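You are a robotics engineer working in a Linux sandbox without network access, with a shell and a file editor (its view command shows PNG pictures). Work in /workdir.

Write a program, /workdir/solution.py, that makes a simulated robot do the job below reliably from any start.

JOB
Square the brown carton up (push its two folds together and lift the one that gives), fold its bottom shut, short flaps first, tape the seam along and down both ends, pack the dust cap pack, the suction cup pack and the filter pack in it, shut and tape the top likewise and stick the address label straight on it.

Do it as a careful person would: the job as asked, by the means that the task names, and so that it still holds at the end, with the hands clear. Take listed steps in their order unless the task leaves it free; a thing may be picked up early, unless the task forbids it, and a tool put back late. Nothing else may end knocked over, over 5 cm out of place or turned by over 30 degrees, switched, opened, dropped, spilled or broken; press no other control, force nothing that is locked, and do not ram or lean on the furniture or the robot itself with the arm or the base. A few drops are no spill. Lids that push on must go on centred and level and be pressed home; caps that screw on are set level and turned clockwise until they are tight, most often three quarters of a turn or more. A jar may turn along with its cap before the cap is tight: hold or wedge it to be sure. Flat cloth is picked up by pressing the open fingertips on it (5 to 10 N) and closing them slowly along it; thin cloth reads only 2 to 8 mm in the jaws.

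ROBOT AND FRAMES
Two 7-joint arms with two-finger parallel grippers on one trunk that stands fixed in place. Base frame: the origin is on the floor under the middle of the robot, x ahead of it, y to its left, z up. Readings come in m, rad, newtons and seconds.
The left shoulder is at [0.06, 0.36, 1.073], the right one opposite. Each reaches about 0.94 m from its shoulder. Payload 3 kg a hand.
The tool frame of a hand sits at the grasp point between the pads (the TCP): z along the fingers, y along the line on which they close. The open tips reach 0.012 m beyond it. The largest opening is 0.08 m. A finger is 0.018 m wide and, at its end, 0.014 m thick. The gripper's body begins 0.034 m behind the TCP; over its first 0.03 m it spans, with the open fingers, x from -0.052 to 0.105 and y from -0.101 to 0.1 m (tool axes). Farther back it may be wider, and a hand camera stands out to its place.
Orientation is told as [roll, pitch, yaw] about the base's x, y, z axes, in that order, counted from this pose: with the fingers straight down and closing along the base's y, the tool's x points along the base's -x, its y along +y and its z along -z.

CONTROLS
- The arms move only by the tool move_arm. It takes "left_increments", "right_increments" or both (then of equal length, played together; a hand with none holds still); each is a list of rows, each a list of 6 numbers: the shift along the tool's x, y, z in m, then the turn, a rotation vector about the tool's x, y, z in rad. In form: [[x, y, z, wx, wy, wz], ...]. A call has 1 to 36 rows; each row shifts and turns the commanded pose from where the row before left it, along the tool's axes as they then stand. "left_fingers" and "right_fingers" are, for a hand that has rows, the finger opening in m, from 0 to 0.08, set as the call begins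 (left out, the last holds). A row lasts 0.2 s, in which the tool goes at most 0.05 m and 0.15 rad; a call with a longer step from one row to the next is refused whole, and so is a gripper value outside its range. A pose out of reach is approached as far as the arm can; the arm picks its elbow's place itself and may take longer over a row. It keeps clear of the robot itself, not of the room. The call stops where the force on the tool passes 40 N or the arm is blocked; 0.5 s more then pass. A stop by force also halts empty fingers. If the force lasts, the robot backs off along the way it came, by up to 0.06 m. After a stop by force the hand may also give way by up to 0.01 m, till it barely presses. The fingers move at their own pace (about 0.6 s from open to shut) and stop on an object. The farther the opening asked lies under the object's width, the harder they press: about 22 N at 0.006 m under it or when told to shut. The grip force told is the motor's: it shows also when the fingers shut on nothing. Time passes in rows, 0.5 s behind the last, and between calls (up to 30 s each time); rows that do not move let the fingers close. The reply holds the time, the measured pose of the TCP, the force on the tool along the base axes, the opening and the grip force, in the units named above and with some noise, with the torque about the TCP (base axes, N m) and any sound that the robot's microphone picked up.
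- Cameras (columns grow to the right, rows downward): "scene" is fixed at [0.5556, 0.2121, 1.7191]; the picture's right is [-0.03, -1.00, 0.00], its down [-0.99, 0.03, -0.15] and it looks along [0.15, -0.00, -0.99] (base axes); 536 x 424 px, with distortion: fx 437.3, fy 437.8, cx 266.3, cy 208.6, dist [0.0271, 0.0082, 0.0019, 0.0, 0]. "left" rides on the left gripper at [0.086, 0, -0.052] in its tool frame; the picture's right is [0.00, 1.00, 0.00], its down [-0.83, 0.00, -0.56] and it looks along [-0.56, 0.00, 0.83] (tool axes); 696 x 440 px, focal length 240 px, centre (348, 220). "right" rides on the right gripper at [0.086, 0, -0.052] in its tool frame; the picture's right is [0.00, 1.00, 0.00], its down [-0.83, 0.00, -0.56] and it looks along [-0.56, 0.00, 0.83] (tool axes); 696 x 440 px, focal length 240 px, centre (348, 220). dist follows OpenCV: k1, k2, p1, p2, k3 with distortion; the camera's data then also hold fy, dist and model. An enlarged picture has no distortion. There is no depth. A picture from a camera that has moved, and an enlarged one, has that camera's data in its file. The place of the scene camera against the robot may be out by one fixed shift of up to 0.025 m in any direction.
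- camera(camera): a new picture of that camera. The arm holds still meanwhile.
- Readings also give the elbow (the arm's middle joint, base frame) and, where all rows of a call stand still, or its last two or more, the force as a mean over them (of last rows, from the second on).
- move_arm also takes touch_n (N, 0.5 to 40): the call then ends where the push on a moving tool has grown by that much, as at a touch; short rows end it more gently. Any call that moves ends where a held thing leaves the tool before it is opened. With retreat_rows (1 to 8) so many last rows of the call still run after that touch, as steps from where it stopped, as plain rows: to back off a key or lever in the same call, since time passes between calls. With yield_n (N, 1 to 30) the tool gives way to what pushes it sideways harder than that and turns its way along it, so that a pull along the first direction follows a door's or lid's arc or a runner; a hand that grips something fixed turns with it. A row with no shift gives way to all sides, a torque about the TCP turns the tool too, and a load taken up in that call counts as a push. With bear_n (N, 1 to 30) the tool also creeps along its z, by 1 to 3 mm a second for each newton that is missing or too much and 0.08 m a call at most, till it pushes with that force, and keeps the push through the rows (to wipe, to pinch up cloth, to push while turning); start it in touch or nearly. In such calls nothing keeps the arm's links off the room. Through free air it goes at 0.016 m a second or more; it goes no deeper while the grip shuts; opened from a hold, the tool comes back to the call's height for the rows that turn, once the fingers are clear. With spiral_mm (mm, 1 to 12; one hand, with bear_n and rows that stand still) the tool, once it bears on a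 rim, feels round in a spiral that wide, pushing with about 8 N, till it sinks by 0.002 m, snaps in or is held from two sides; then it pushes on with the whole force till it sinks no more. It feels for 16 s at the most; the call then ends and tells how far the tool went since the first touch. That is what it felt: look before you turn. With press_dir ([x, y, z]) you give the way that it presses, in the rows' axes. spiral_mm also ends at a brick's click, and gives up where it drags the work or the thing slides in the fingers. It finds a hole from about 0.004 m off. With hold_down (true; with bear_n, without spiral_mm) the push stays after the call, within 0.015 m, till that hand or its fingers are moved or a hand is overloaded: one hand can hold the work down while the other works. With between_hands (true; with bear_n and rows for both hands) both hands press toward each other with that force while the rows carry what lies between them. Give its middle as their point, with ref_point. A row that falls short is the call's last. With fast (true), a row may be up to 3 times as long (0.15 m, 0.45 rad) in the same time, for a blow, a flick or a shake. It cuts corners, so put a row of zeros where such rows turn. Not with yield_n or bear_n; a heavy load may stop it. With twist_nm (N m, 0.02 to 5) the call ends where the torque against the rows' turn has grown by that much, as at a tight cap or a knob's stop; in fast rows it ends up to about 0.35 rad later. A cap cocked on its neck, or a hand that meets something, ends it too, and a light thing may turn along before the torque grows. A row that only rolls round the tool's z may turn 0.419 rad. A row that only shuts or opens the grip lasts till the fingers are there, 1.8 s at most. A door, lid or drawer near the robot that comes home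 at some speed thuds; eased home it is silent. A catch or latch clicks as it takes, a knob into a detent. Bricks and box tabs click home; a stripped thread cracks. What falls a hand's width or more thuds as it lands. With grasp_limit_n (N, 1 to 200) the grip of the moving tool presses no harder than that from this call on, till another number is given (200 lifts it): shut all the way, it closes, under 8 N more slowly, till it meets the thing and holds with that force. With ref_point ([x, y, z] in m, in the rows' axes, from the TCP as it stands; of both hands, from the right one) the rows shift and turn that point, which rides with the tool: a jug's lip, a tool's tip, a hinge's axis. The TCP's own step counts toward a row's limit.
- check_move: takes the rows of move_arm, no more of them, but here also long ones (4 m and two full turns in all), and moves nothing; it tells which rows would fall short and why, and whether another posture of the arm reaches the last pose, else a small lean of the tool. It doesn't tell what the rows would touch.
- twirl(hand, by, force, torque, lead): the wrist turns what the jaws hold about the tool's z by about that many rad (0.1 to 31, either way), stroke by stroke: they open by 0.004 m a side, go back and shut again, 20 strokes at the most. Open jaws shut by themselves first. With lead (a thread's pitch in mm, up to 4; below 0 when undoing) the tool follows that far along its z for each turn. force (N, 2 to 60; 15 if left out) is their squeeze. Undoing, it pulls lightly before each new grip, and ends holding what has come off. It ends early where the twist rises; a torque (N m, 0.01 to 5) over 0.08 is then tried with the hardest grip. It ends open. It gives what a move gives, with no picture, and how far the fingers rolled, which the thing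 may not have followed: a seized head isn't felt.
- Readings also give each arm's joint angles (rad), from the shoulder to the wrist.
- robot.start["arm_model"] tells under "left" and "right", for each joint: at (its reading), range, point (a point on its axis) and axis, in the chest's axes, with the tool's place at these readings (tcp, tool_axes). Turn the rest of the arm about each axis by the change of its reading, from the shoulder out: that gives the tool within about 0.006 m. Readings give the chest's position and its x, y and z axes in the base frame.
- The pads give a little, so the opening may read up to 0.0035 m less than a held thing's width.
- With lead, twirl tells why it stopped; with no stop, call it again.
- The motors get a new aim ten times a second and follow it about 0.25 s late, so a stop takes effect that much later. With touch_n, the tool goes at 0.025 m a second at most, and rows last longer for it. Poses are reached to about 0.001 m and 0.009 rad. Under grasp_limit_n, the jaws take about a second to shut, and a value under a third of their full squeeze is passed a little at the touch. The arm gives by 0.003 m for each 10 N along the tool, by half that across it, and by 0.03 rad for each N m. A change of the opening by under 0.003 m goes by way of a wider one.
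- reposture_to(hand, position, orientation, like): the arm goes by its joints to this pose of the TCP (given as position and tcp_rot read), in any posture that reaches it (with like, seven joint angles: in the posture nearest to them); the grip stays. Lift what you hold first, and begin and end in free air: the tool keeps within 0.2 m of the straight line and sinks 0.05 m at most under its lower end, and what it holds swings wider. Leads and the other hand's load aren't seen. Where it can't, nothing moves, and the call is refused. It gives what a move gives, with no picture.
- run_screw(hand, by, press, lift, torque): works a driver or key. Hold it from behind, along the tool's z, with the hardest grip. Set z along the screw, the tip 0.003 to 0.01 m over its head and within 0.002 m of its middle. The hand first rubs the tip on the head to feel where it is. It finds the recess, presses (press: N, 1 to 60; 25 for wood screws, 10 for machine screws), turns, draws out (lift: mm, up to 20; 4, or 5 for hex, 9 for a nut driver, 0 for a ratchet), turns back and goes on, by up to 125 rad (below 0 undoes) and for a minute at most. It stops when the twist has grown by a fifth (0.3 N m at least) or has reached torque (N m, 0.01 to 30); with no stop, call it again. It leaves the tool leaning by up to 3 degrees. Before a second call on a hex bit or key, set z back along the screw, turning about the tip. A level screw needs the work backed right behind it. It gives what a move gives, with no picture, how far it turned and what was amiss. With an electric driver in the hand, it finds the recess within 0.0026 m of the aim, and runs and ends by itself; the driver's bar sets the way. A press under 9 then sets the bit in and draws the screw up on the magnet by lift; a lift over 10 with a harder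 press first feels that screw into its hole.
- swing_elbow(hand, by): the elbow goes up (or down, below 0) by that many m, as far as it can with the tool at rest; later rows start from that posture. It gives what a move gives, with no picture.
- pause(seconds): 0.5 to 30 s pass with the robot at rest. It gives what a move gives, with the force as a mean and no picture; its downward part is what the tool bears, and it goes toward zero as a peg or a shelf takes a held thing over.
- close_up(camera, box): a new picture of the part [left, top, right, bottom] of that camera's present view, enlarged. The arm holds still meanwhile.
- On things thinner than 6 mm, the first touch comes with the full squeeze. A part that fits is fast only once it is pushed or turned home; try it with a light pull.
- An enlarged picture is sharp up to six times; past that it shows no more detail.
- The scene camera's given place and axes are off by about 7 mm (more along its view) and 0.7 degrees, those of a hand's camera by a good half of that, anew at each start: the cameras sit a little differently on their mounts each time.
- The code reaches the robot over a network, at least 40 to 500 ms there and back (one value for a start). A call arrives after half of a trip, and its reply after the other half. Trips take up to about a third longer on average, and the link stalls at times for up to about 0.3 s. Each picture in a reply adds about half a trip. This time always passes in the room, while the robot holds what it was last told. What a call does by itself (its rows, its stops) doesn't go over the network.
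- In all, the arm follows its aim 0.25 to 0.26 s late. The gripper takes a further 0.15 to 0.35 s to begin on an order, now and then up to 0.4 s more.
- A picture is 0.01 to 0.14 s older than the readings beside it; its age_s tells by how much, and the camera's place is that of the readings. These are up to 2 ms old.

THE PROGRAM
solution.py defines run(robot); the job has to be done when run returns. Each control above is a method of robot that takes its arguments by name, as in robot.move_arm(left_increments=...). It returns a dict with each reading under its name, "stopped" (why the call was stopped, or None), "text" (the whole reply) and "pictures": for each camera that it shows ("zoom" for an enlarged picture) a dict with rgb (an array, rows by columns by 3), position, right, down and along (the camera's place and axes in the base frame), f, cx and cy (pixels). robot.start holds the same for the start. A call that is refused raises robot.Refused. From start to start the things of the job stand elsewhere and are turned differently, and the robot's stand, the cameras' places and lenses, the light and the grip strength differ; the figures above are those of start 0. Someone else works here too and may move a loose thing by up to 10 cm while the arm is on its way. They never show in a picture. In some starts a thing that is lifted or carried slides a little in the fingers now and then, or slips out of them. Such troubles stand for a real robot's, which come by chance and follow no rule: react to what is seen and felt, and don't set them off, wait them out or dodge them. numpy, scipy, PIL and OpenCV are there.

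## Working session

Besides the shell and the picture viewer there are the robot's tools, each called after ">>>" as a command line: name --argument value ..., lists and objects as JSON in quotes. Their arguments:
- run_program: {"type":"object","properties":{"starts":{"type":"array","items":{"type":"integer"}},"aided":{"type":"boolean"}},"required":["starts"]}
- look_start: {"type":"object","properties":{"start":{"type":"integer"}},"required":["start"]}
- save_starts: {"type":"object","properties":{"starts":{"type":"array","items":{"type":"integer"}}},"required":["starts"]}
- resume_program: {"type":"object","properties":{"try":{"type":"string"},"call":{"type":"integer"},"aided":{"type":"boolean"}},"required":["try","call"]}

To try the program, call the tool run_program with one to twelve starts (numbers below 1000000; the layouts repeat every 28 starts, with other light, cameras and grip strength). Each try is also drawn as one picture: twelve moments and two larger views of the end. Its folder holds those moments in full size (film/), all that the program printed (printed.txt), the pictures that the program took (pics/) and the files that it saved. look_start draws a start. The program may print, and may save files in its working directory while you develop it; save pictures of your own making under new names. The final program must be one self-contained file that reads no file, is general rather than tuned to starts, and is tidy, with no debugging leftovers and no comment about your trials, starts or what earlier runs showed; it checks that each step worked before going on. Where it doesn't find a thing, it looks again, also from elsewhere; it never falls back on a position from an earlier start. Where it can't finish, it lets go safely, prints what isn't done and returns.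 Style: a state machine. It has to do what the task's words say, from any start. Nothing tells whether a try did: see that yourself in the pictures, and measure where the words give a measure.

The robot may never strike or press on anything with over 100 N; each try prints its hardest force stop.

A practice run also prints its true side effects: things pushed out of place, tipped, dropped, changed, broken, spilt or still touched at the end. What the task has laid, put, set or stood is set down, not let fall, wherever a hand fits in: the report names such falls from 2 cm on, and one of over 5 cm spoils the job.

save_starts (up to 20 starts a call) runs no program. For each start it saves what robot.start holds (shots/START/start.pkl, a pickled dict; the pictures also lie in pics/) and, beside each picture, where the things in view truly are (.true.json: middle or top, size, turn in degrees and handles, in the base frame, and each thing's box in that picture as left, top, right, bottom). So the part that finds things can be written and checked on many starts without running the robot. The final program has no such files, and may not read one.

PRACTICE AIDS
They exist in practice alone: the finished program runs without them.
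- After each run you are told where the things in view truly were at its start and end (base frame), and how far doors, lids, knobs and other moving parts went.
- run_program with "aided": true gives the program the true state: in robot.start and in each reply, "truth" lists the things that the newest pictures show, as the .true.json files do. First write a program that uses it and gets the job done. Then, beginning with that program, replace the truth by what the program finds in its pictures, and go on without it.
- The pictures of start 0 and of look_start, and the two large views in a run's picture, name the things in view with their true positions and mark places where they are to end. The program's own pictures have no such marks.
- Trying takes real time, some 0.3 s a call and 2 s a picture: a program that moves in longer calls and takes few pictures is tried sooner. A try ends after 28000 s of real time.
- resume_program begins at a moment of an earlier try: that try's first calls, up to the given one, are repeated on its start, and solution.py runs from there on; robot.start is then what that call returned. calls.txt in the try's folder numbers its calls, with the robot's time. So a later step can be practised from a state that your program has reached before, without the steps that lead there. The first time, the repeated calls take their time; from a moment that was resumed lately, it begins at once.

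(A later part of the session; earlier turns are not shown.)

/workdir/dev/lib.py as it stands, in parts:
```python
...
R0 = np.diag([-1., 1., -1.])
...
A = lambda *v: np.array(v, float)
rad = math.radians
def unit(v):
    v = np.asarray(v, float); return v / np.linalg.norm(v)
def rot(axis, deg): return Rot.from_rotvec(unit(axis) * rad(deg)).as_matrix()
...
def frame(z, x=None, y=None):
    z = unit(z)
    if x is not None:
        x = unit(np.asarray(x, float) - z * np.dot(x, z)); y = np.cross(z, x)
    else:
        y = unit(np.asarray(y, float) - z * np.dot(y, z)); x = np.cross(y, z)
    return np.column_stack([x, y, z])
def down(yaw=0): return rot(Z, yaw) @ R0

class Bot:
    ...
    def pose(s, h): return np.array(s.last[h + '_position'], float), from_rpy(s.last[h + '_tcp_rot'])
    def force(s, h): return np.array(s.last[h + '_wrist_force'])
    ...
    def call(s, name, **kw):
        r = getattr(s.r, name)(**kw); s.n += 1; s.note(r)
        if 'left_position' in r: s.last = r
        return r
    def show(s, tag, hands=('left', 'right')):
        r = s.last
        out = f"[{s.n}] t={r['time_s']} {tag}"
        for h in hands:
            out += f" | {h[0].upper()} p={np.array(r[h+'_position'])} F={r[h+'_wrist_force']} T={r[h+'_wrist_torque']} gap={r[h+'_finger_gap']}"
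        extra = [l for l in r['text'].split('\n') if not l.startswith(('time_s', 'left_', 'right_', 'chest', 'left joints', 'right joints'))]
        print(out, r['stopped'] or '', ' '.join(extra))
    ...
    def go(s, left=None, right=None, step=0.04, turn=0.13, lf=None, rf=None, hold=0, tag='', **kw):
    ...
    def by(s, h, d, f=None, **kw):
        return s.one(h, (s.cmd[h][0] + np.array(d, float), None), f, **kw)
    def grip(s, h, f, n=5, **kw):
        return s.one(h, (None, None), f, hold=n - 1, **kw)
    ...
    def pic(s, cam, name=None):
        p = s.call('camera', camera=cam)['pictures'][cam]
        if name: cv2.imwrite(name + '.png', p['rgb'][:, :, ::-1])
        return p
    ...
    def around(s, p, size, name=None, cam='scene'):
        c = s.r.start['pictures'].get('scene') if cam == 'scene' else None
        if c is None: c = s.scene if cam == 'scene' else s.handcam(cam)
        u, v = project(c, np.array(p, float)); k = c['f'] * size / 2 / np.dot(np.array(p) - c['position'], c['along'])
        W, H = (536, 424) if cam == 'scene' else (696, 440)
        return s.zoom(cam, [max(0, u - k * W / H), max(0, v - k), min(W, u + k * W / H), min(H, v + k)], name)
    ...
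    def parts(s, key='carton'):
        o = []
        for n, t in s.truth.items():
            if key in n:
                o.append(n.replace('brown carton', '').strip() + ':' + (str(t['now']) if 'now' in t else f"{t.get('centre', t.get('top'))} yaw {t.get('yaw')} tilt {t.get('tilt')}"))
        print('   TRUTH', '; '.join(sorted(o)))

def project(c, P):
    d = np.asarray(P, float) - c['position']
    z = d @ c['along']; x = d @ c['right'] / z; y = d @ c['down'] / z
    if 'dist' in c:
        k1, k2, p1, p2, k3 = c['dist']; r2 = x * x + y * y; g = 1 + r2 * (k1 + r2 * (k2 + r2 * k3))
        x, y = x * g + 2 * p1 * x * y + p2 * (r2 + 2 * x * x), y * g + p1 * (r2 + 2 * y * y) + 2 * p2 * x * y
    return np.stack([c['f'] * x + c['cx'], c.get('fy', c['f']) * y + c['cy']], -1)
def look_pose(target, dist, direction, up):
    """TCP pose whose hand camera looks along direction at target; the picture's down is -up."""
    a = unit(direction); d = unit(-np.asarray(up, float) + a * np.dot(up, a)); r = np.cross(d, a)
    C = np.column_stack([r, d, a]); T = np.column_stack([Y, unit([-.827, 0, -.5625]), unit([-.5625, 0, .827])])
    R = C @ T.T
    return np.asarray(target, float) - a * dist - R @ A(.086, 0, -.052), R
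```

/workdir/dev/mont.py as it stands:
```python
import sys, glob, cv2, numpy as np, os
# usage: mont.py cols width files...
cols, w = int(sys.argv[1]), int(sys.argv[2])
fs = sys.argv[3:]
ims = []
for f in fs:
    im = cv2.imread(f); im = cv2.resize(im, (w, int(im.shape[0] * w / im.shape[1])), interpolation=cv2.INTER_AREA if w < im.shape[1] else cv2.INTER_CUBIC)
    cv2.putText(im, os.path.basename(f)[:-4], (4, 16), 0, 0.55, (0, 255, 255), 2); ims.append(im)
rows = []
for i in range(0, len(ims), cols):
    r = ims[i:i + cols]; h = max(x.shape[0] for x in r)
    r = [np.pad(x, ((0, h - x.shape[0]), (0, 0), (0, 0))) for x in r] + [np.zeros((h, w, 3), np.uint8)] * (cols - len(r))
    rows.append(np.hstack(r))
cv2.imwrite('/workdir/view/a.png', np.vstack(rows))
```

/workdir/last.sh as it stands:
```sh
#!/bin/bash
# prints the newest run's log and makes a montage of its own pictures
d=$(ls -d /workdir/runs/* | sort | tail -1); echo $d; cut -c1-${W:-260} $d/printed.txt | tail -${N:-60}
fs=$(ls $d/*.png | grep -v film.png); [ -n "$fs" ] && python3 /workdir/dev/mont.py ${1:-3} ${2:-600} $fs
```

View /workdir/view/a.png

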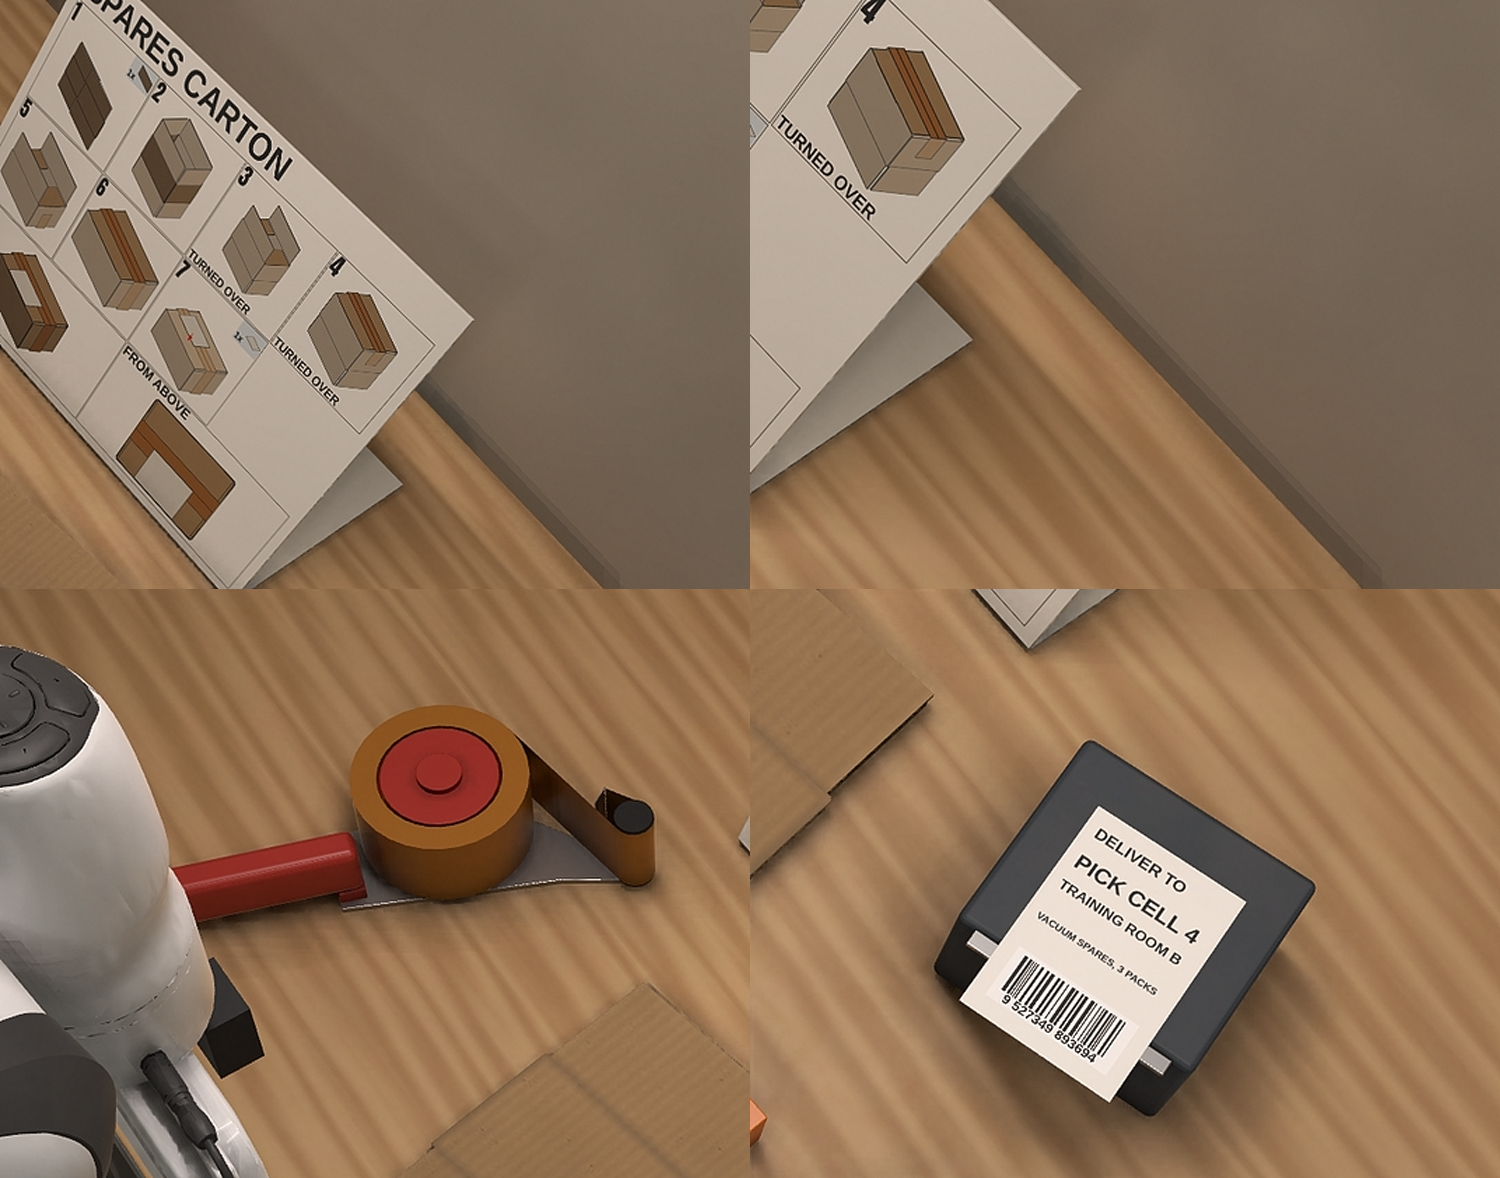

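```bash
cd /workdir/dev && cat > kin.py <<'EOF'
import numpy as np, pickle
from lib import *
def rodr(a, t):
    c, s = math.cos(t), math.sin(t); x, y, z = a; C = 1 - c
    return np.array([[c+x*x*C, x*y*C-z*s, x*z*C+y*s],[y*x*C+z*s, c+y*y*C, y*z*C-x*s],[z*x*C-y*s, z*y*C+x*s, c+z*z*C]])
class Kin:
    def __init__(s, start, h):
        m = start['arm_model'][h]; s.at = np.array(m['at']); s.lo, s.hi = np.array(m['range']).T
        o = np.array(start['chest position']); s.pts = np.array(m['point']) + o
        s.ax = np.array([unit(a) for a in m['axis']]); s.tcp = np.array(m['tcp']) + o
        U, _, V = np.linalg.svd(np.array(m['tool_axes']).T); s.R = U @ V
    def fk(s, q):
        R = np.eye(3); t = np.zeros(3); P = []; Ax = []
        for i in range(7):
            p = R @ s.pts[i] + t; a = R @ s.ax[i]; P.append(p); Ax.append(a)
            Q = rodr(a, q[i] - s.at[i]); R = Q @ R; t = Q @ (t - p) + p
        return R @ s.tcp + t, R @ s.R, np.array(P), np.array(Ax)
    def ik(s, p, R, q, n=80, center=0.0):
        q = np.array(q, float)
        for it in range(n):
            p0, R1, P, Ax = s.fk(q)
            e = np.r_[p - p0, 0.3 * cv2.Rodrigues(R @ R1.T)[0].ravel()]
            if np.linalg.norm(e) < 3e-4 and (not center or it > n // 2): break
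            J = np.vstack([np.cross(Ax, p0 - P).T, 0.3 * Ax.T])
            free = np.ones(7)
            for _ in range(2):
                Jf = J * free; Ji = Jf.T @ np.linalg.inv(Jf @ Jf.T + 1e-4 * np.eye(6)); dq = Ji @ e
                if center and it < n // 2:
                    g = -center * ((2 * q - s.lo - s.hi) / (s.hi - s.lo)) ** 5; dq += (np.eye(7) - Ji @ Jf) @ (g * free)
                hit = ((q + dq < s.lo) & (q <= s.lo + 1e-6)) | ((q + dq > s.hi) & (q >= s.hi - 1e-6))
                if not hit.any(): break
                free[hit] = 0
            dq *= min(1, 0.3 / max(1e-9, abs(dq).max()))
            q = np.clip(q + dq, s.lo, s.hi)
        return q, np.linalg.norm(e)
    def margin(s, q): return min((q - s.lo).min(), (s.hi - q).min())
    def solve(s, p, R, tries=25, seed=0):
        rng = np.random.default_rng(seed); out = []
        for k in range(tries):
            q0 = s.at.copy() if k == 0 else np.clip(s.at + rng.normal(size=7) * [.6, .5, .7, .5, 1.2, .7, 1.5], s.lo, s.hi)
            q, e = s.ik(np.array(p, float), R, q0, center=0.5)
            if e < 1e-3:
                P = s.fk(q)[2]
                if P[3, 2] > 0.9: out.append((s.margin(q), q, P[3], P[4]))
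        return sorted(out, key=lambda o: -o[0])
def arms():
    st = pickle.load(open('/workdir/shots/0/start.pkl', 'rb'))
    return {h: Kin(st, h) for h in ('left', 'right')}
if __name__ == '__main__':
    K = arms()
    for h in K: print(K[h].fk(K[h].at)[:2])
    st = pickle.load(open('/workdir/shots/2/start.pkl', 'rb'))
    for h in K: print(K[h].fk(np.array(st[h + '_joint angles']))[:2], st[h + '_position'])
    for p, R in [([0.65,0.33,1.05],frame([1,0,-0.1],x=[0,0,1])), ([0.72,0.33,1.05],rot(Y,-35)@R0), ([0.72,0.66,0.88],down(0)), ([0.75,0.55,0.87],down(60))]:
        print(K['left'].solve(p, R)[:1])
EOF
time python3 kin.py
cd /workdir && cat > solution.py <<'EOF'
import sys; sys.path.insert(0,'/workdir/dev')
from lib import *
def run(robot):
    b=Bot(robot)
    b.go(left=([0.70,0.33,1.08],rot(Y,-15)@R0))
    b.pic('left','a1')
    b.around([1.03,0.42,0.9],0.22,'a2','left')
    b.around([1.03,0.22,0.9],0.22,'a3','left')
    b.go(left=[([0.70,0.66,1.0],down(0)),([0.76,0.66,0.88],down(0))])
    b.pic('left','a4')
    b.around([0.88,0.63,0.77],0.14,'a5','left')
    b.go(left=([0.80,0.53,0.85],down(40)))
    b.pic('left','a6')
    b.around([0.88,0.63,0.77],0.14,'a7','left')
    b.around([0.70,0.69,0.77],0.2,'a8','left')
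    # does a push persist over calls?
    b.go(left=[([0.6,0.55,0.9],down(0)),([0.6,0.55,0.76],None)],lf=0)
    b.by('left',[0,0,-0.02],touch_n=3)
    b.grip('left',None)
    b.by('left',[0,0,-0.003])
    b.grip('left',None)
    b.grip('left',None)
    b.by('left',[0,0,0.05])
    b.go(right=([0.5,0.1,1.0],down(90)),left=([0.5,0.4,0.95],down(0)))
    b.pic('right','a9')
EOF
```

```text
(array([0.438 , 0.4351, 1.0707]), array([[-1.    ,  0.0004, -0.0001],
       [ 0.0004,  1.    ,  0.    ],
       [ 0.0001, -0.    , -1.    ]]))
(array([ 0.479 , -0.0761,  0.9876]), array([[-1.    ,  0.0003,  0.0001],
       [ 0.0003,  1.    , -0.    ],
       [-0.0001,  0.    , -1.    ]]))
(array([0.5238, 0.4021, 0.9887]), array([[-1.    ,  0.0004, -0.0025],
       [ 0.0004,  1.    ,  0.0001],
       [ 0.0025,  0.0001, -1.    ]])) [0.5249, 0.402, 0.9895]
(array([ 0.4252, -0.5667,  1.0213]), array([[-1.    , -0.0006,  0.0001],
       [-0.0006,  1.    , -0.001 ],
       [-0.0001, -0.001 , -1.    ]])) [0.4255, -0.5661, 1.0214]
[]
[(np.float64(0.9751091973460949), array([-1.795 , -0.7528,  1.7198,  2.0423,  1.2943,  0.6248, -0.7636]), array([0.1894, 0.1585, 1.2953]), array([0.5492, 0.2692, 1.1831]))]
[(np.float64(0.9667224783365093), array([-0.4188,  0.7612, -0.0105,  1.4353,  0.0088,  0.945 , -0.4316]), array([0.3132, 0.4735, 1.245 ]), array([0.6401, 0.6232, 1.087 ]))]
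[(np.float64(0.9822171641347688), array([-0.283 ,  0.7457,  0.0175,  1.491 , -0.0151,  0.905 ,  0.7863]), array([0.3243, 0.4352, 1.2493]), array([0.665 , 0.5274, 1.077 ]))]
real	0m5.044s
user	0m4.927s
sys	0m0.094s
```

>>> run_program --starts '[2]' --aided true

```text
start 2: the program ran to its end; ended at 29 s after 20 calls; force stops 1, the hardest at 40 N; side effects: none; picture: runs/005_start2/film.png
truly, at the start (base frame, m): dust cap pack middle [0.684, -0.187, 0.76], turned 113.0 degrees; brown carton inside top [0.7, 0.363, 0.818], turned -80.0 degrees; suction cup pack middle [0.667, 0.03, 0.758], turned -175.0 degrees; filter pack middle [0.711, -0.08, 0.756], turned -21.0 degrees; address label middle [0.866, -0.019, 0.815], turned -71.0 degrees; brown carton left bottom flap middle [0.654, 0.391, 0.748], turned to 0.0 degrees (shut 90.0, open 0.0); brown carton front bottom flap middle [0.656, 0.355, 0.742], turned to 0.0 degrees (shut 90.0, open 0.0); brown carton left wall middle [0.735, 0.404, 0.748], turned to 2.0 degrees (shut 90.0, open 0.0); brown carton back bottom flap middle [0.681, 0.208, 0.751], turned to 0.0 degrees (shut 90.0, open 0.0); brown carton left top flap middle [0.817, 0.418, 0.748], turned to 0.0 degrees (shut 90.0, open 0.0); brown carton back wall middle [0.767, 0.222, 0.751], turned to 178.0 degrees (shut 90.0, open 0.0); brown carton front top flap middle [0.826, 0.384, 0.742], turned to 0.0 degrees (shut 90.0, open 0.0); brown carton right wall middle [0.772, 0.187, 0.744], turned to 2.0 degrees (shut 90.0, open 0.0); red tape gun middle [0.767, 0.662, 0.769], turned -19.0 degrees; brown carton back top flap middle [0.852, 0.237, 0.751], turned to 0.0 degrees (shut 90.0, open 0.0)
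truly, at the end (base frame, m): brown carton middle [0.741, 0.37, 0.742], turned -80.0 degrees; dust cap pack middle [0.684, -0.187, 0.76], turned 113.0 degrees; brown carton inside top [0.7, 0.363, 0.818], turned -80.0 degrees; suction cup pack middle [0.667, 0.03, 0.758], turned -175.0 degrees; filter pack middle [0.711, -0.08, 0.756], turned -21.0 degrees; address label middle [0.866, -0.019, 0.815], turned -71.0 degrees; brown carton left bottom flap middle [0.654, 0.391, 0.748], turned to 0.0 degrees (shut 90.0, open 0.0); brown carton front bottom flap middle [0.656, 0.355, 0.742], turned to 0.0 degrees (shut 90.0, open 0.0); brown carton left wall middle [0.735, 0.404, 0.748], turned to 2.0 degrees (shut 90.0, open 0.0); brown carton back bottom flap middle [0.681, 0.208, 0.751], turned to 0.0 degrees (shut 90.0, open 0.0); brown carton right bottom flap middle [0.691, 0.174, 0.744], turned to -0.0 degrees (shut 90.0, open 0.0); brown carton left top flap middle [0.817, 0.418, 0.748], turned to 0.0 degrees (shut 90.0, open 0.0); brown carton back wall middle [0.767, 0.222, 0.751], turned to 178.0 degrees (shut 90.0, open 0.0); brown carton right wall middle [0.772, 0.187, 0.744], turned to 2.0 degrees (shut 90.0, open 0.0); brown carton front top flap middle [0.826, 0.384, 0.742], turned to 0.0 degrees (shut 90.0, open 0.0); red tape gun middle [0.767, 0.662, 0.769], turned -19.0 degrees
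truly, parts that move: brown carton left bottom flap turns from 90 (shut) to 0 (open) degrees: 0 at the start, 0 to 0 on the way, 0 at the end; brown carton front bottom flap turns from 90 (shut) to 0 (open) degrees: 0 at the start, 0 to 0 on the way, 0 at the end; brown carton left wall turns from 90 (shut) to 0 (open) degrees: 2 at the start, 2 to 2 on the way, 2 at the end; brown carton back bottom flap turns from 90 (shut) to 0 (open) degrees: 0 at the start, 0 to 0 on the way, 0 at the end; brown carton left top flap turns from 90 (shut) to 0 (open) degrees: 0 at the start, 0 to 0 on the way, 0 at the end; brown carton back wall turns from 90 (shut) to 0 (open) degrees: 178 at the start, 178 to 178 on the way, 178 at the end; brown carton front top flap turns from 90 (shut) to 0 (open) degrees: 0 at the start, 0 to 0 on the way, 0 at the end; brown carton right wall turns from 90 (shut) to 0 (open) degrees: 2 at the start, 2 to 2 on the way, 2 at the end
[1] t=2.7  | L p=[0.6989 0.3312 1.0804] F=[-0.4, 0.4, -0.1] T=[-0.02, 0.0, 0.01] gap=0.0795  
[5] t=7.4  | L p=[0.7598 0.6612 0.8791] F=[0.2, 0.0, 0.3] T=[-0.03, -0.05, 0.01] gap=0.0795  
[8] t=10.2  | L p=[0.801  0.5297 0.8504] F=[-0.3, -1.1, 0.1] T=[0.02, 0.0, -0.02] gap=0.0795  
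[12] t=14.3  | L p=[0.599  0.5506 0.7598] F=[-0.8, 0.3, 0.2] T=[-0.02, -0.01, -0.01] gap=0.0  
[13] t=15.7  | L p=[0.5999 0.5505 0.7525] F=[-0.3, -0.6, 0.0] T=[0.01, 0.02, 0.0] gap=0.0 stopped in row 1 (left hand): the force on the tool passed its limit at 40 N (the readings are from after the stop); the commanded pose is now the measured one stops so far: 1, the hardest at 40 N stopped in row 1 (left hand): the force on the tool passed its limit at 40 N (the readings are from after the stop); the commanded pose is now the measured one
[14] t=18.2  | L p=[0.5998 0.5505 0.7525] F=[-0.9, 0.9, 0.3] T=[0.01, -0.01, -0.01] gap=0.0  stops so far: 1, the hardest at 40 N
[15] t=19.1  | L p=[0.6004 0.5503 0.7521] F=[-1.3, 0.2, 5.5] T=[0.0, 0.0, 0.0] gap=0.0  stops so far: 1, the hardest at 40 N
[16] t=20.9  | L p=[0.6004 0.5503 0.7521] F=[-1.6, 1.7, 6.3] T=[0.02, 0.05, -0.02] gap=0.0  stops so far: 1, the hardest at 40 N
[17] t=22.6  | L p=[0.6004 0.5503 0.7521] F=[-1.3, 1.3, 5.6] T=[0.01, 0.02, 0.0] gap=0.0  stops so far: 1, the hardest at 40 N
[18] t=23.8  | L p=[0.5988 0.5507 0.7991] F=[-0.9, 0.2, 0.6] T=[-0.02, 0.0, -0.01] gap=0.0  stops so far: 1, the hardest at 40 N
[19] t=28.7  | L p=[0.4998 0.3986 0.9491] F=[-0.6, 0.3, -1.2] T=[-0.02, -0.02, 0.01] gap=0.0 | R p=[0.4998 0.098  0.9993] F=[0.6, 0.7, 0.1] T=[0.01, -0.03, 0.02] gap=0.0801  stops so far: 1, the hardest at 40 N
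```

```bash
/workdir/last.sh 3 660
```

```text
/workdir/runs/005_start2
[1] t=2.7  | L p=[0.6989 0.3312 1.0804] F=[-0.4, 0.4, -0.1] T=[-0.02, 0.0, 0.01] gap=0.0795  
[5] t=7.4  | L p=[0.7598 0.6612 0.8791] F=[0.2, 0.0, 0.3] T=[-0.03, -0.05, 0.01] gap=0.0795  
[8] t=10.2  | L p=[0.801  0.5297 0.8504] F=[-0.3, -1.1, 0.1] T=[0.02, 0.0, -0.02] gap=0.0795  
[12] t=14.3  | L p=[0.599  0.5506 0.7598] F=[-0.8, 0.3, 0.2] T=[-0.02, -0.01, -0.01] gap=0.0  
[13] t=15.7  | L p=[0.5999 0.5505 0.7525] F=[-0.3, -0.6, 0.0] T=[0.01, 0.02, 0.0] gap=0.0 stopped in row 1 (left hand): the force on the tool passed its limit at 40 N (the readings are from after the stop); the commanded pose is now the measured one stops so f
[14] t=18.2  | L p=[0.5998 0.5505 0.7525] F=[-0.9, 0.9, 0.3] T=[0.01, -0.01, -0.01] gap=0.0  stops so far: 1, the hardest at 40 N
[15] t=19.1  | L p=[0.6004 0.5503 0.7521] F=[-1.3, 0.2, 5.5] T=[0.0, 0.0, 0.0] gap=0.0  stops so far: 1, the hardest at 40 N
[16] t=20.9  | L p=[0.6004 0.5503 0.7521] F=[-1.6, 1.7, 6.3] T=[0.02, 0.05, -0.02] gap=0.0  stops so far: 1, the hardest at 40 N
[17] t=22.6  | L p=[0.6004 0.5503 0.7521] F=[-1.3, 1.3, 5.6] T=[0.01, 0.02, 0.0] gap=0.0  stops so far: 1, the hardest at 40 N
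[18] t=23.8  | L p=[0.5988 0.5507 0.7991] F=[-0.9, 0.2, 0.6] T=[-0.02, 0.0, -0.01] gap=0.0  stops so far: 1, the hardest at 40 N
[19] t=28.7  | L p=[0.4998 0.3986 0.9491] F=[-0.6, 0.3, -1.2] T=[-0.02, -0.02, 0.01] gap=0.0 | R p=[0.4998 0.098  0.9993] F=[0.6, 0.7, 0.1] T=[0.01, -0.03, 0.02] gap=0.0801  stops so far: 1, the hardest at 40 N
```

View /workdir/view/a.png

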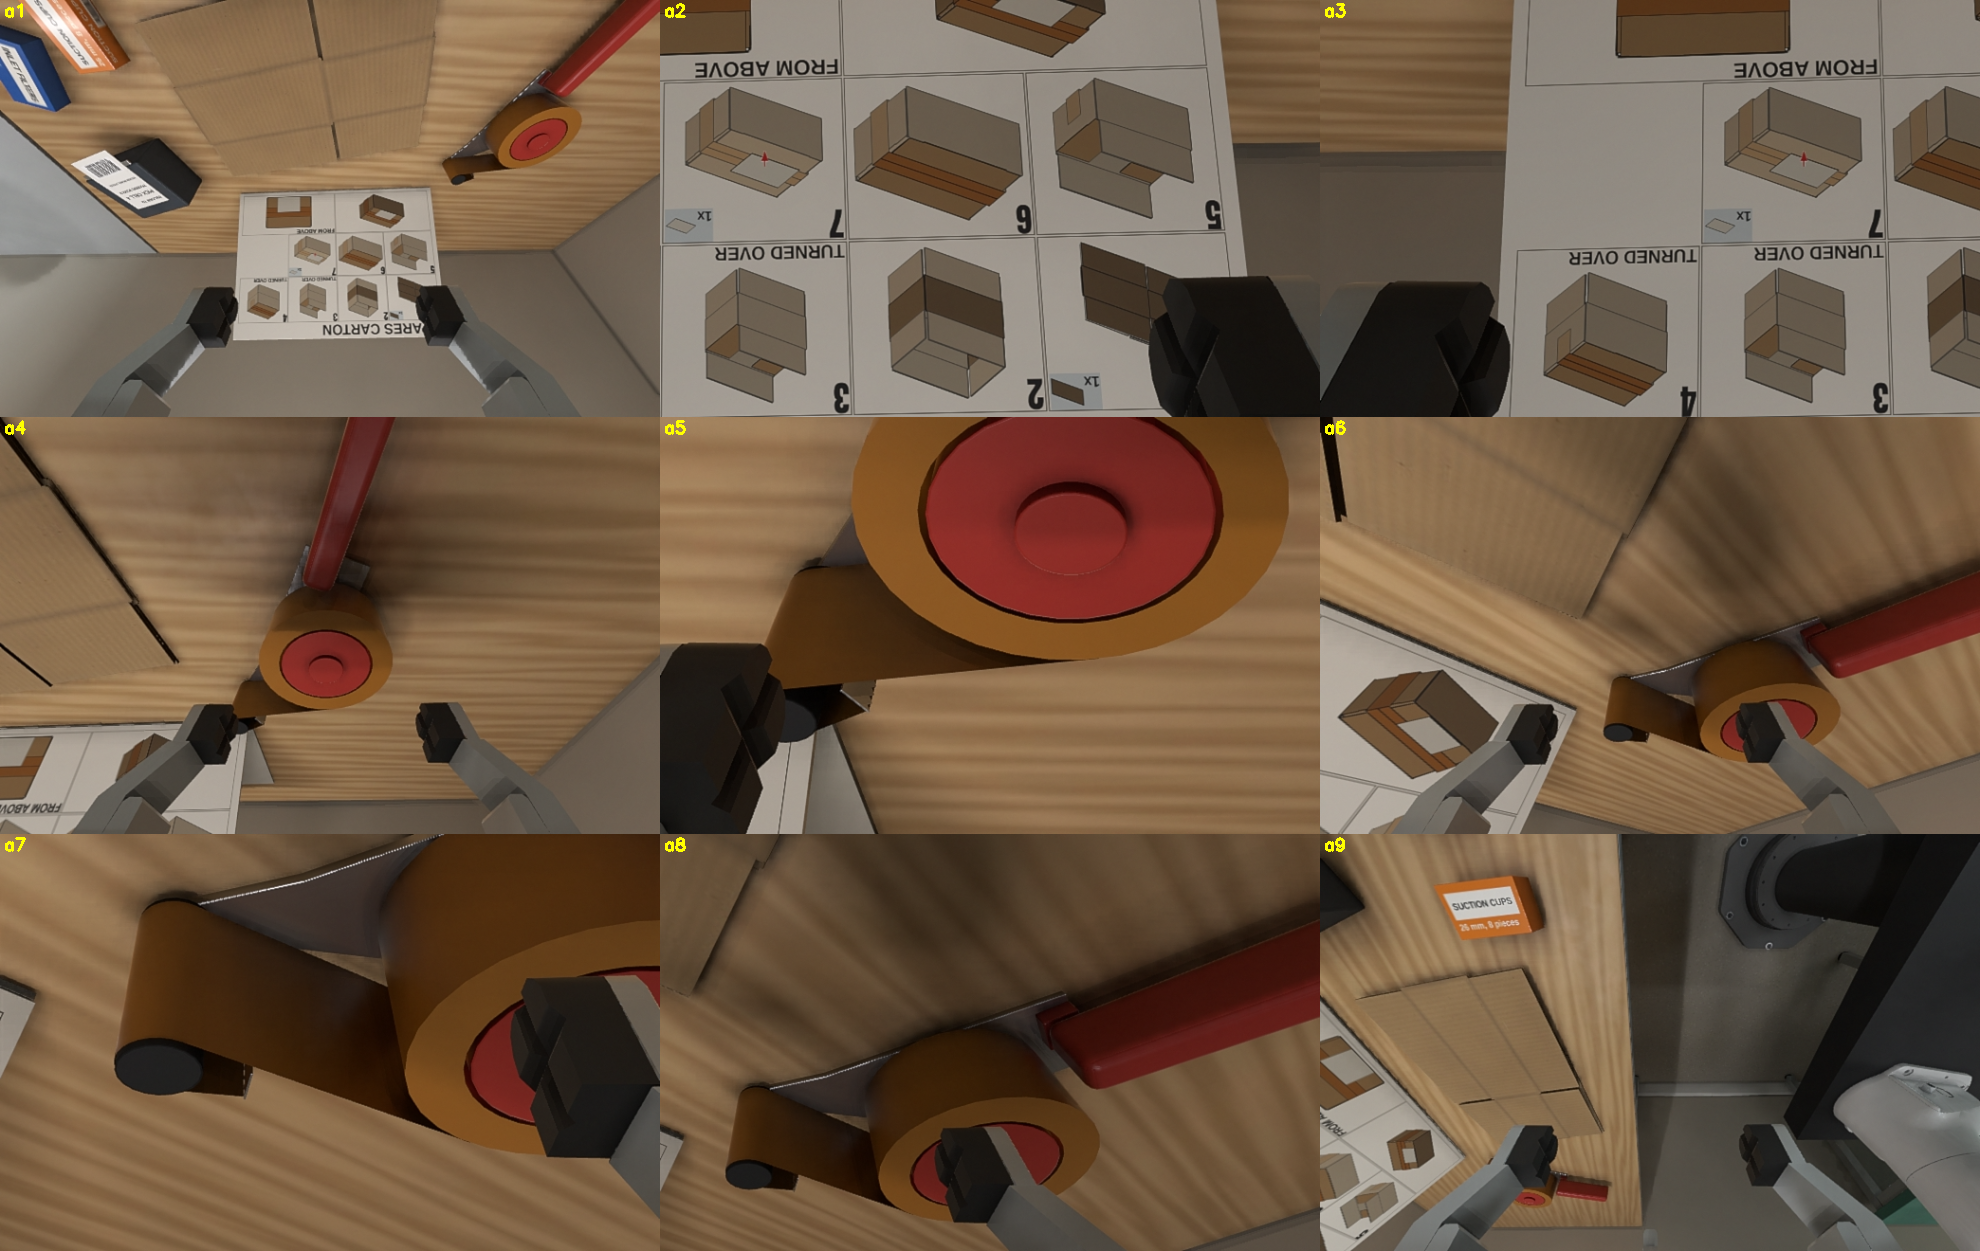

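```bash
cd /workdir/dev && cat >> lib.py <<'EOF'

def ortho(c, origin, ex, ey, size, res=0.0005):
    """The picture redrawn on the plane through origin; columns along ex, rows along ey, origin in the middle."""
    n, m = int(size[0] / res), int(size[1] / res)
    u, v = np.meshgrid((np.arange(n) - n / 2 + .5) * res, (np.arange(m) - m / 2 + .5) * res)
    P = np.asarray(origin, float) + u[..., None] * np.asarray(ex, float) + v[..., None] * np.asarray(ey, float)
    uv = project(c, P).astype(np.float32)
    uv[(P - c['position']) @ c['along'] < 0.01] = -10
    return cv2.remap(c['rgb'], uv[..., 0], uv[..., 1], cv2.INTER_CUBIC)
def grid(im, res, step=0.01, big=5):
    im = im.copy(); m, n = im.shape[:2]; k = step / res
    for i in range(-60, 61):
        col = (255, 255, 0) if i == 0 else (0, 255, 255) if i % big == 0 else (120, 120, 120)
        o = im.copy()
        cv2.line(o, (int(n / 2 + i * k), 0), (int(n / 2 + i * k), m), col, 1); cv2.line(o, (0, int(m / 2 + i * k)), (n, int(m / 2 + i * k)), col, 1)
        im = cv2.addWeighted(o, .5, im, .5, 0)
    return im
def save(name, im): cv2.imwrite(name + '.png', np.ascontiguousarray(im[:, :, ::-1]))
def load(path):
    import json
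    c = {k: np.array(v) if isinstance(v, list) else v for k, v in json.load(open(path + '.json')).items()}
    c['rgb'] = cv2.imread(path + '.png')[:, :, ::-1].copy(); return c
EOF
cd /workdir && cat > solution.py <<'EOF'
import sys; sys.path.insert(0,'/workdir/dev')
from lib import *
def run(robot):
    b=Bot(robot)
    g=b.truth['red tape gun']; c=np.array(g['centre']); u=rot(Z,g['yaw'])@X; v=np.cross(Z,u)
    b.go(left=([0.6,0.6,1.0],down(-90)))
    for i,(du,d) in enumerate([(0.0,0.3),(0.135,0.2)]):
        t=c+du*u+A(0,0,0.027)-v*(0.02 if i else 0)
        p,R=look_pose(t,d,-Z,-u)
        b.go(left=[(p+A(0,0,0.05),down(-130)),(p,R)] if i==0 else (p,R))
        if i==0: save('a1',grid(ortho(b.pic('left'),t,u,-v,(0.34,0.2)),0.0005))
        else: save('a2',grid(ortho(b.around(t,0.08,None,'left'),t,u,-v,(0.1,0.06),0.00015),0.00015))
    b.go(left=([0.6,0.5,1.1],down(-90)))
    b.go(left=([0.55,0.3,1.1],down(0)))
    pl,Rl=b.pose('left')
    t=pl+A(0,0,0.06)
    p,R=look_pose(t,0.45,Y,-Z)
    b.go(right=([0.5,-0.3,1.1],down(90)))
    b.go(right=(p,R))
    pc=b.around(t,0.3,None,'right')
    save('a3',grid(ortho(pc,t,X,-Z,(0.3,0.3)),0.0005))
    b.go(left=(None,down(-90)))
    pc=b.around(t,0.3,None,'right')
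    save('a4',grid(ortho(pc,t,X,-Z,(0.3,0.3)),0.0005))
    b.go(left=(None,down(0)),lf=0)
    pc=b.around(pl,0.1,None,'right')
    save('a5',grid(ortho(pc,pl,X,-Z,(0.1,0.1),0.0002),0.0002))
    b.go(left=(None,down(-90)),lf=0)
    pc=b.around(pl,0.1,None,'right')
    save('a6',grid(ortho(pc,pl,X,-Z,(0.1,0.1),0.0002),0.0002))
EOF
```

```text
(no output)
```

>>> run_program --starts '[13]' --aided true

```text
start 13: the program ran to its end; ended at 32 s after 16 calls; force stops 0; side effects: none; picture: runs/006_start13/film.png
truly, at the start (base frame, m): brown carton middle [0.738, 0.356, 0.742], turned -98.0 degrees; dust cap pack middle [0.628, 0.002, 0.76], turned -165.0 degrees; brown carton inside top [0.696, 0.361, 0.818], turned -98.0 degrees; suction cup pack middle [0.733, 0.04, 0.758], turned -101.0 degrees; filter pack middle [0.676, -0.101, 0.756], turned 52.0 degrees; address label middle [0.866, 0.0, 0.815], turned -97.0 degrees; brown carton left bottom flap middle [0.661, 0.402, 0.748], turned to 0.0 degrees (shut 90.0, open 0.0); brown carton front bottom flap middle [0.652, 0.368, 0.742], turned to 0.0 degrees (shut 90.0, open 0.0); brown carton left wall middle [0.743, 0.39, 0.748], turned to 2.0 degrees (shut 90.0, open 0.0); brown carton back bottom flap middle [0.631, 0.219, 0.751], turned to 0.0 degrees (shut 90.0, open 0.0); label feeder middle [0.891, -0.003, 0.777], turned -97.0 degrees; brown carton right bottom flap middle [0.63, 0.184, 0.744], turned to -0.0 degrees (shut 90.0, open 0.0); red tape gun middle [0.728, 0.599, 0.769], turned 0.0 degrees; brown carton back wall middle [0.717, 0.207, 0.751], turned to 178.0 degrees (shut 90.0, open 0.0); brown carton left top flap middle [0.824, 0.379, 0.748], turned to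 0.0 degrees (shut 90.0, open 0.0); brown carton right wall middle [0.712, 0.172, 0.744], turned to 2.0 degrees (shut 90.0, open 0.0)
truly, at the end (base frame, m): brown carton middle [0.738, 0.356, 0.742], turned -98.0 degrees; dust cap pack middle [0.628, 0.002, 0.76], turned -165.0 degrees; brown carton inside top [0.696, 0.361, 0.818], turned -98.0 degrees; suction cup pack middle [0.733, 0.04, 0.758], turned -101.0 degrees; filter pack middle [0.676, -0.101, 0.756], turned 52.0 degrees; address label middle [0.866, 0.0, 0.815], turned -97.0 degrees; brown carton back bottom flap middle [0.631, 0.219, 0.751], turned to 0.0 degrees (shut 90.0, open 0.0); brown carton front bottom flap middle [0.652, 0.368, 0.742], turned to 0.0 degrees (shut 90.0, open 0.0); brown carton left bottom flap middle [0.661, 0.402, 0.748], turned to 0.0 degrees (shut 90.0, open 0.0); brown carton back wall middle [0.717, 0.207, 0.751], turned to 178.0 degrees (shut 90.0, open 0.0); brown carton left wall middle [0.743, 0.39, 0.748], turned to 2.0 degrees (shut 90.0, open 0.0); brown carton back top flap middle [0.802, 0.195, 0.751], turned to 0.0 degrees (shut 90.0, open 0.0)
truly, parts that move: brown carton left bottom flap turns from 90 (shut) to 0 (open) degrees: 0 at the start, 0 to 0 on the way, 0 at the end; brown carton front bottom flap turns from 90 (shut) to 0 (open) degrees: 0 at the start, 0 to 0 on the way, 0 at the end; brown carton left wall turns from 90 (shut) to 0 (open) degrees: 2 at the start, 2 to 2 on the way, 2 at the end; brown carton back bottom flap turns from 90 (shut) to 0 (open) degrees: 0 at the start, 0 to 0 on the way, 0 at the end; brown carton right bottom flap turns from 90 (shut) to 0 (open) degrees: -0 at the start, -0 to -0 on the way, -0 at the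 end; brown carton back wall turns from 90 (shut) to 0 (open) degrees: 178 at the start, 178 to 178 on the way, 178 at the end; brown carton left top flap turns from 90 (shut) to 0 (open) degrees: 0 at the start, 0 to 0 on the way, 0 at the end; brown carton right wall turns from 90 (shut) to 0 (open) degrees: 2 at the start, 2 to 2 on the way, 2 at the end
[1] t=3.2  | L p=[0.5988 0.6016 1.0011] F=[-0.4, 0.1, 0.0] T=[0.03, -0.03, 0.03] gap=0.0802  
   off left [-0.0017 -0.0003  0.026 ] 1.283
[2] t=6.8  | L p=[0.7682 0.5987 1.0306] F=[-0.2, 0.2, 0.0] T=[-0.01, -0.03, 0.02] gap=0.0802  left hand out of reach, approached as far as the arm can: row 15 (row 15: the arm is stretched; short by 0.003 m and 0.122 rad)
   off left [-0.1368  0.0184  0.1252] 1.277
[4] t=8.0  | L p=[0.7681 0.5974 1.0298] F=[-0.3, 0.2, -0.4] T=[-0.02, -0.04, 0.0] gap=0.0802  left hand out of reach, approached as far as the arm can: row 1 (row 1: the arm is stretched; short by 0.017 m and 0.122 rad)
[6] t=11.2  | L p=[0.6003 0.5013 1.1   ] F=[-0.4, -0.8, 0.2] T=[0.01, -0.02, 0.0] gap=0.0802  
[7] t=14.6  | L p=[0.5499 0.3027 1.1   ] F=[-0.5, 0.4, 0.4] T=[0.0, -0.03, -0.02] gap=0.0802  
[8] t=17.8  | R p=[ 0.501  -0.3009  1.1005] F=[-0.7, -0.6, -0.4] T=[-0.03, 0.01, -0.01] gap=0.08  
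[9] t=20.0  | R p=[ 0.5478 -0.0559  1.2009] F=[0.6, -0.3, 1.0] T=[0.02, -0.03, -0.01] gap=0.08  
[11] t=23.6  | L p=[0.5498 0.3011 1.0993] F=[0.4, 0.1, 0.4] T=[-0.01, 0.0, 0.01] gap=0.0802  
[13] t=27.2  | L p=[0.5496 0.3017 1.0987] F=[-0.4, -0.2, -0.1] T=[-0.02, 0.0, -0.01] gap=0.0001  
[15] t=31.4  | L p=[0.549  0.3016 1.0996] F=[0.6, 0.1, 0.1] T=[0.0, 0.02, -0.01] gap=0.0001
```

```bash
N=0 /workdir/last.sh 3 660
```

```text
/workdir/runs/006_start13
```

View /workdir/view/a.png

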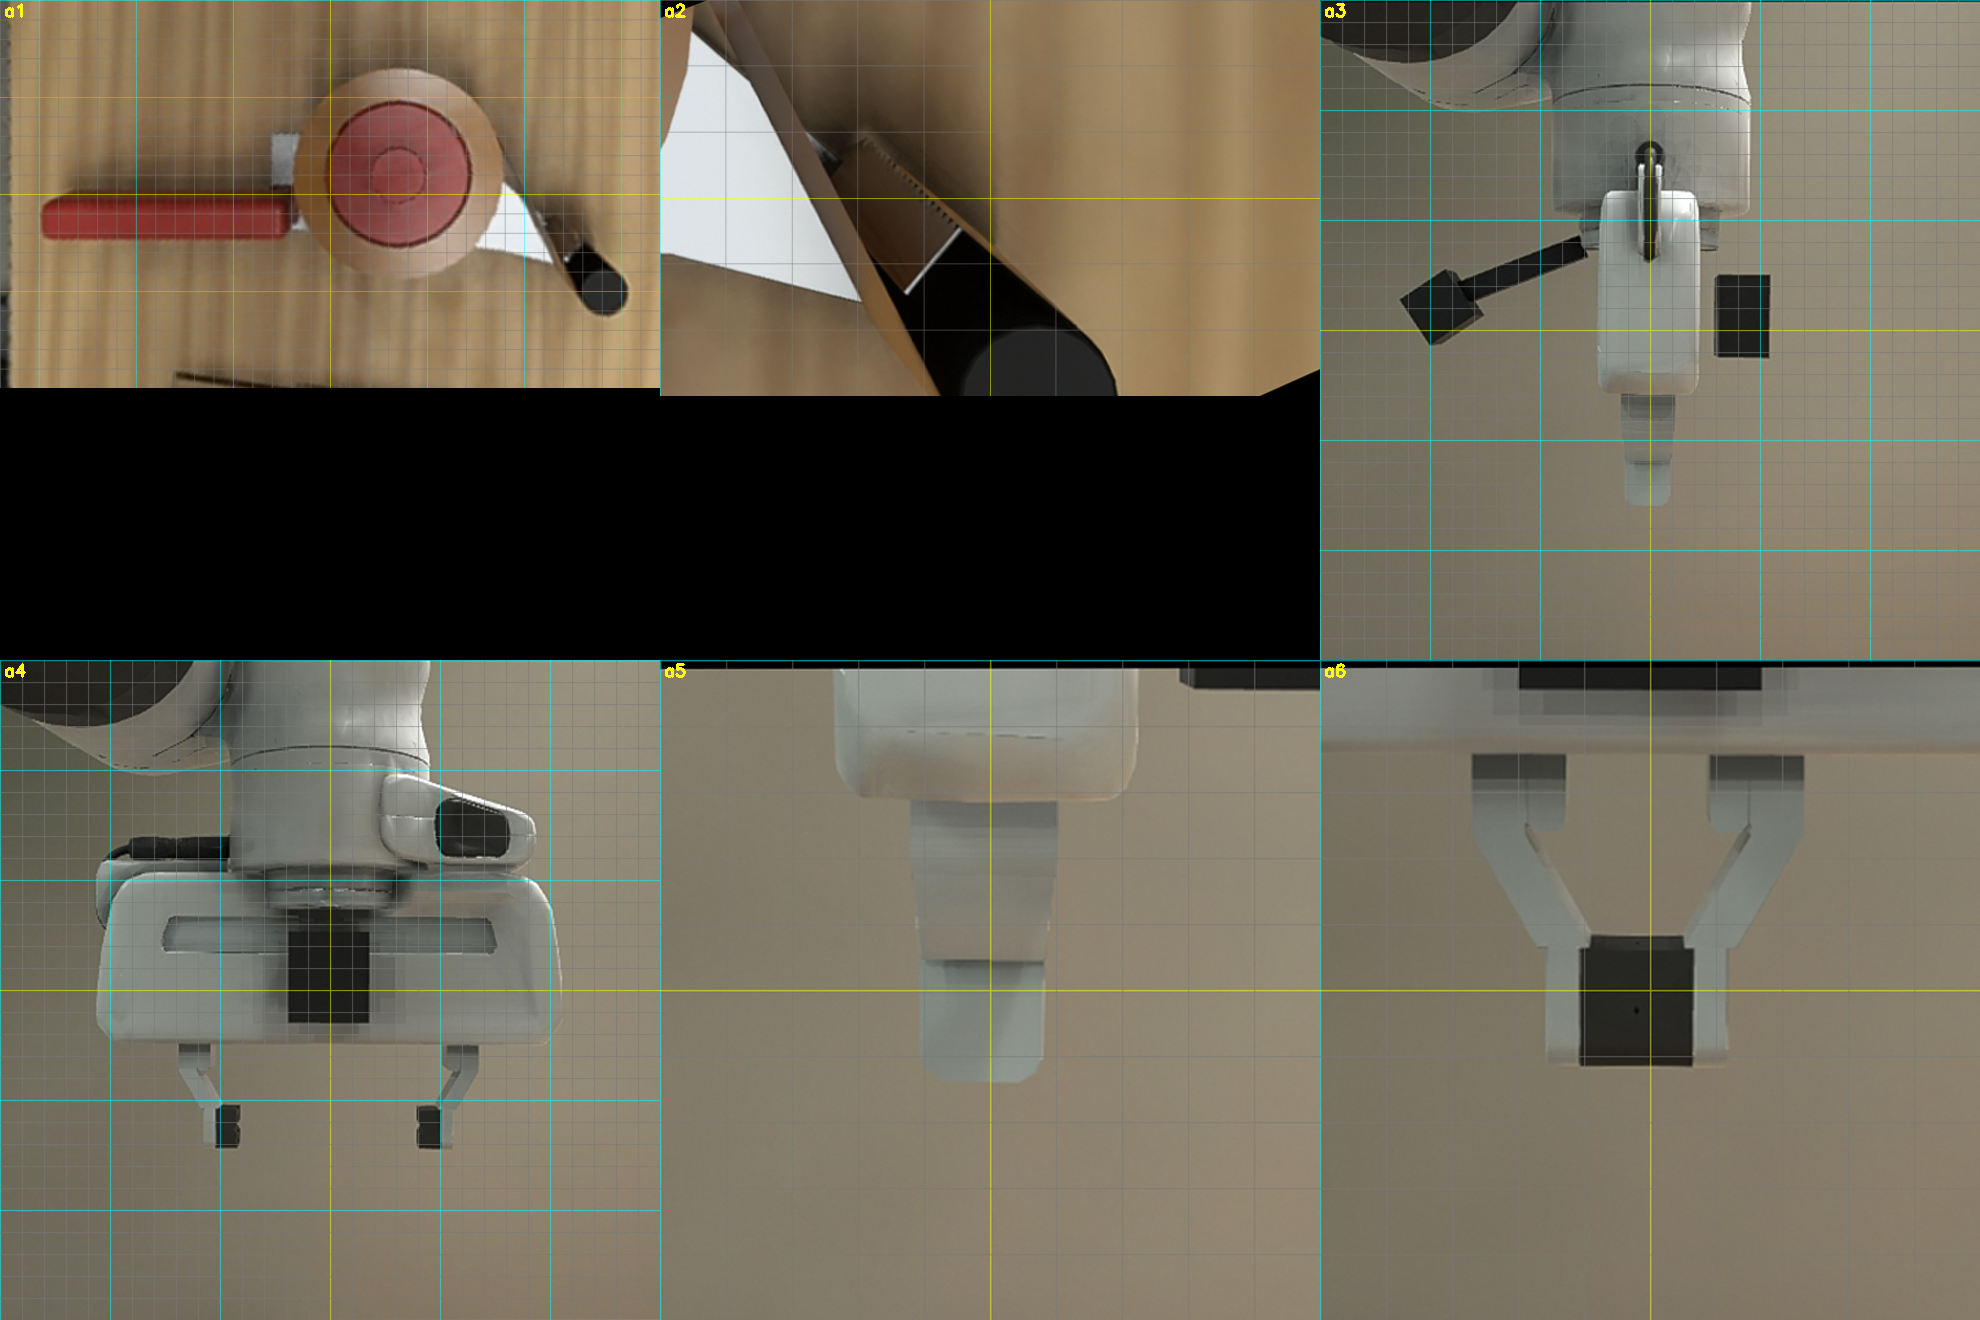

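```bash
cd /workdir && cat > solution.py <<'EOF'
import sys; sys.path.insert(0,'/workdir/dev')
from lib import *
def run(robot):
    b=Bot(robot)
    RL=rot(X,-28)@down(-90); RR=rot(X,30)@down(90)
    x=0.72; yl=0.49; yr=0.12; z=0.7565
    b.go(left=([0.6,0.5,0.95],RL),right=([0.6,-0.05,0.95],RR),lf=0.04,rf=0.04)
    b.go(left=[([x,yl+0.025,0.85],RL),([x,yl+0.025,z],RL)],right=[([x,yr-0.025,0.85],RR),([x,yr-0.025,z],RR)])
    b.around([x,0.3,0.78],0.45,'a0')
    b.go(left=([x,yl+0.006,z],RL),right=([x,yr-0.006,z],RR),step=0.004)
    for i in range(6):
        b.by('right',[0,0.002,0.0007],hold=2); b.show('', ['left']); print(b.truth['brown carton left wall']['now'])
    b.around([x,0.3,0.78],0.45,'a1')
    for th in range(5,116,10):
        y=0.27-0.15*math.cos(rad(th))+0.005; zz=z+0.15*math.sin(rad(th))-0.012*min(1,th/60)
        b.go(right=([x,y,zz],RR),step=0.005,hold=2); print('  ',th,b.force('left'),b.truth['brown carton left wall']['now'],b.truth['brown carton inside'])
        if th in (25,65,105): b.around([x,0.3,0.78],0.45,'a2_%03d'%th)
    b.by('right',[0,-0.12,0.03],step=0.01)
    b.around([x,0.3,0.78],0.45,'a3'); b.parts()
    b.call('pause',seconds=10); b.parts()
EOF
```

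```text
(no output)
```

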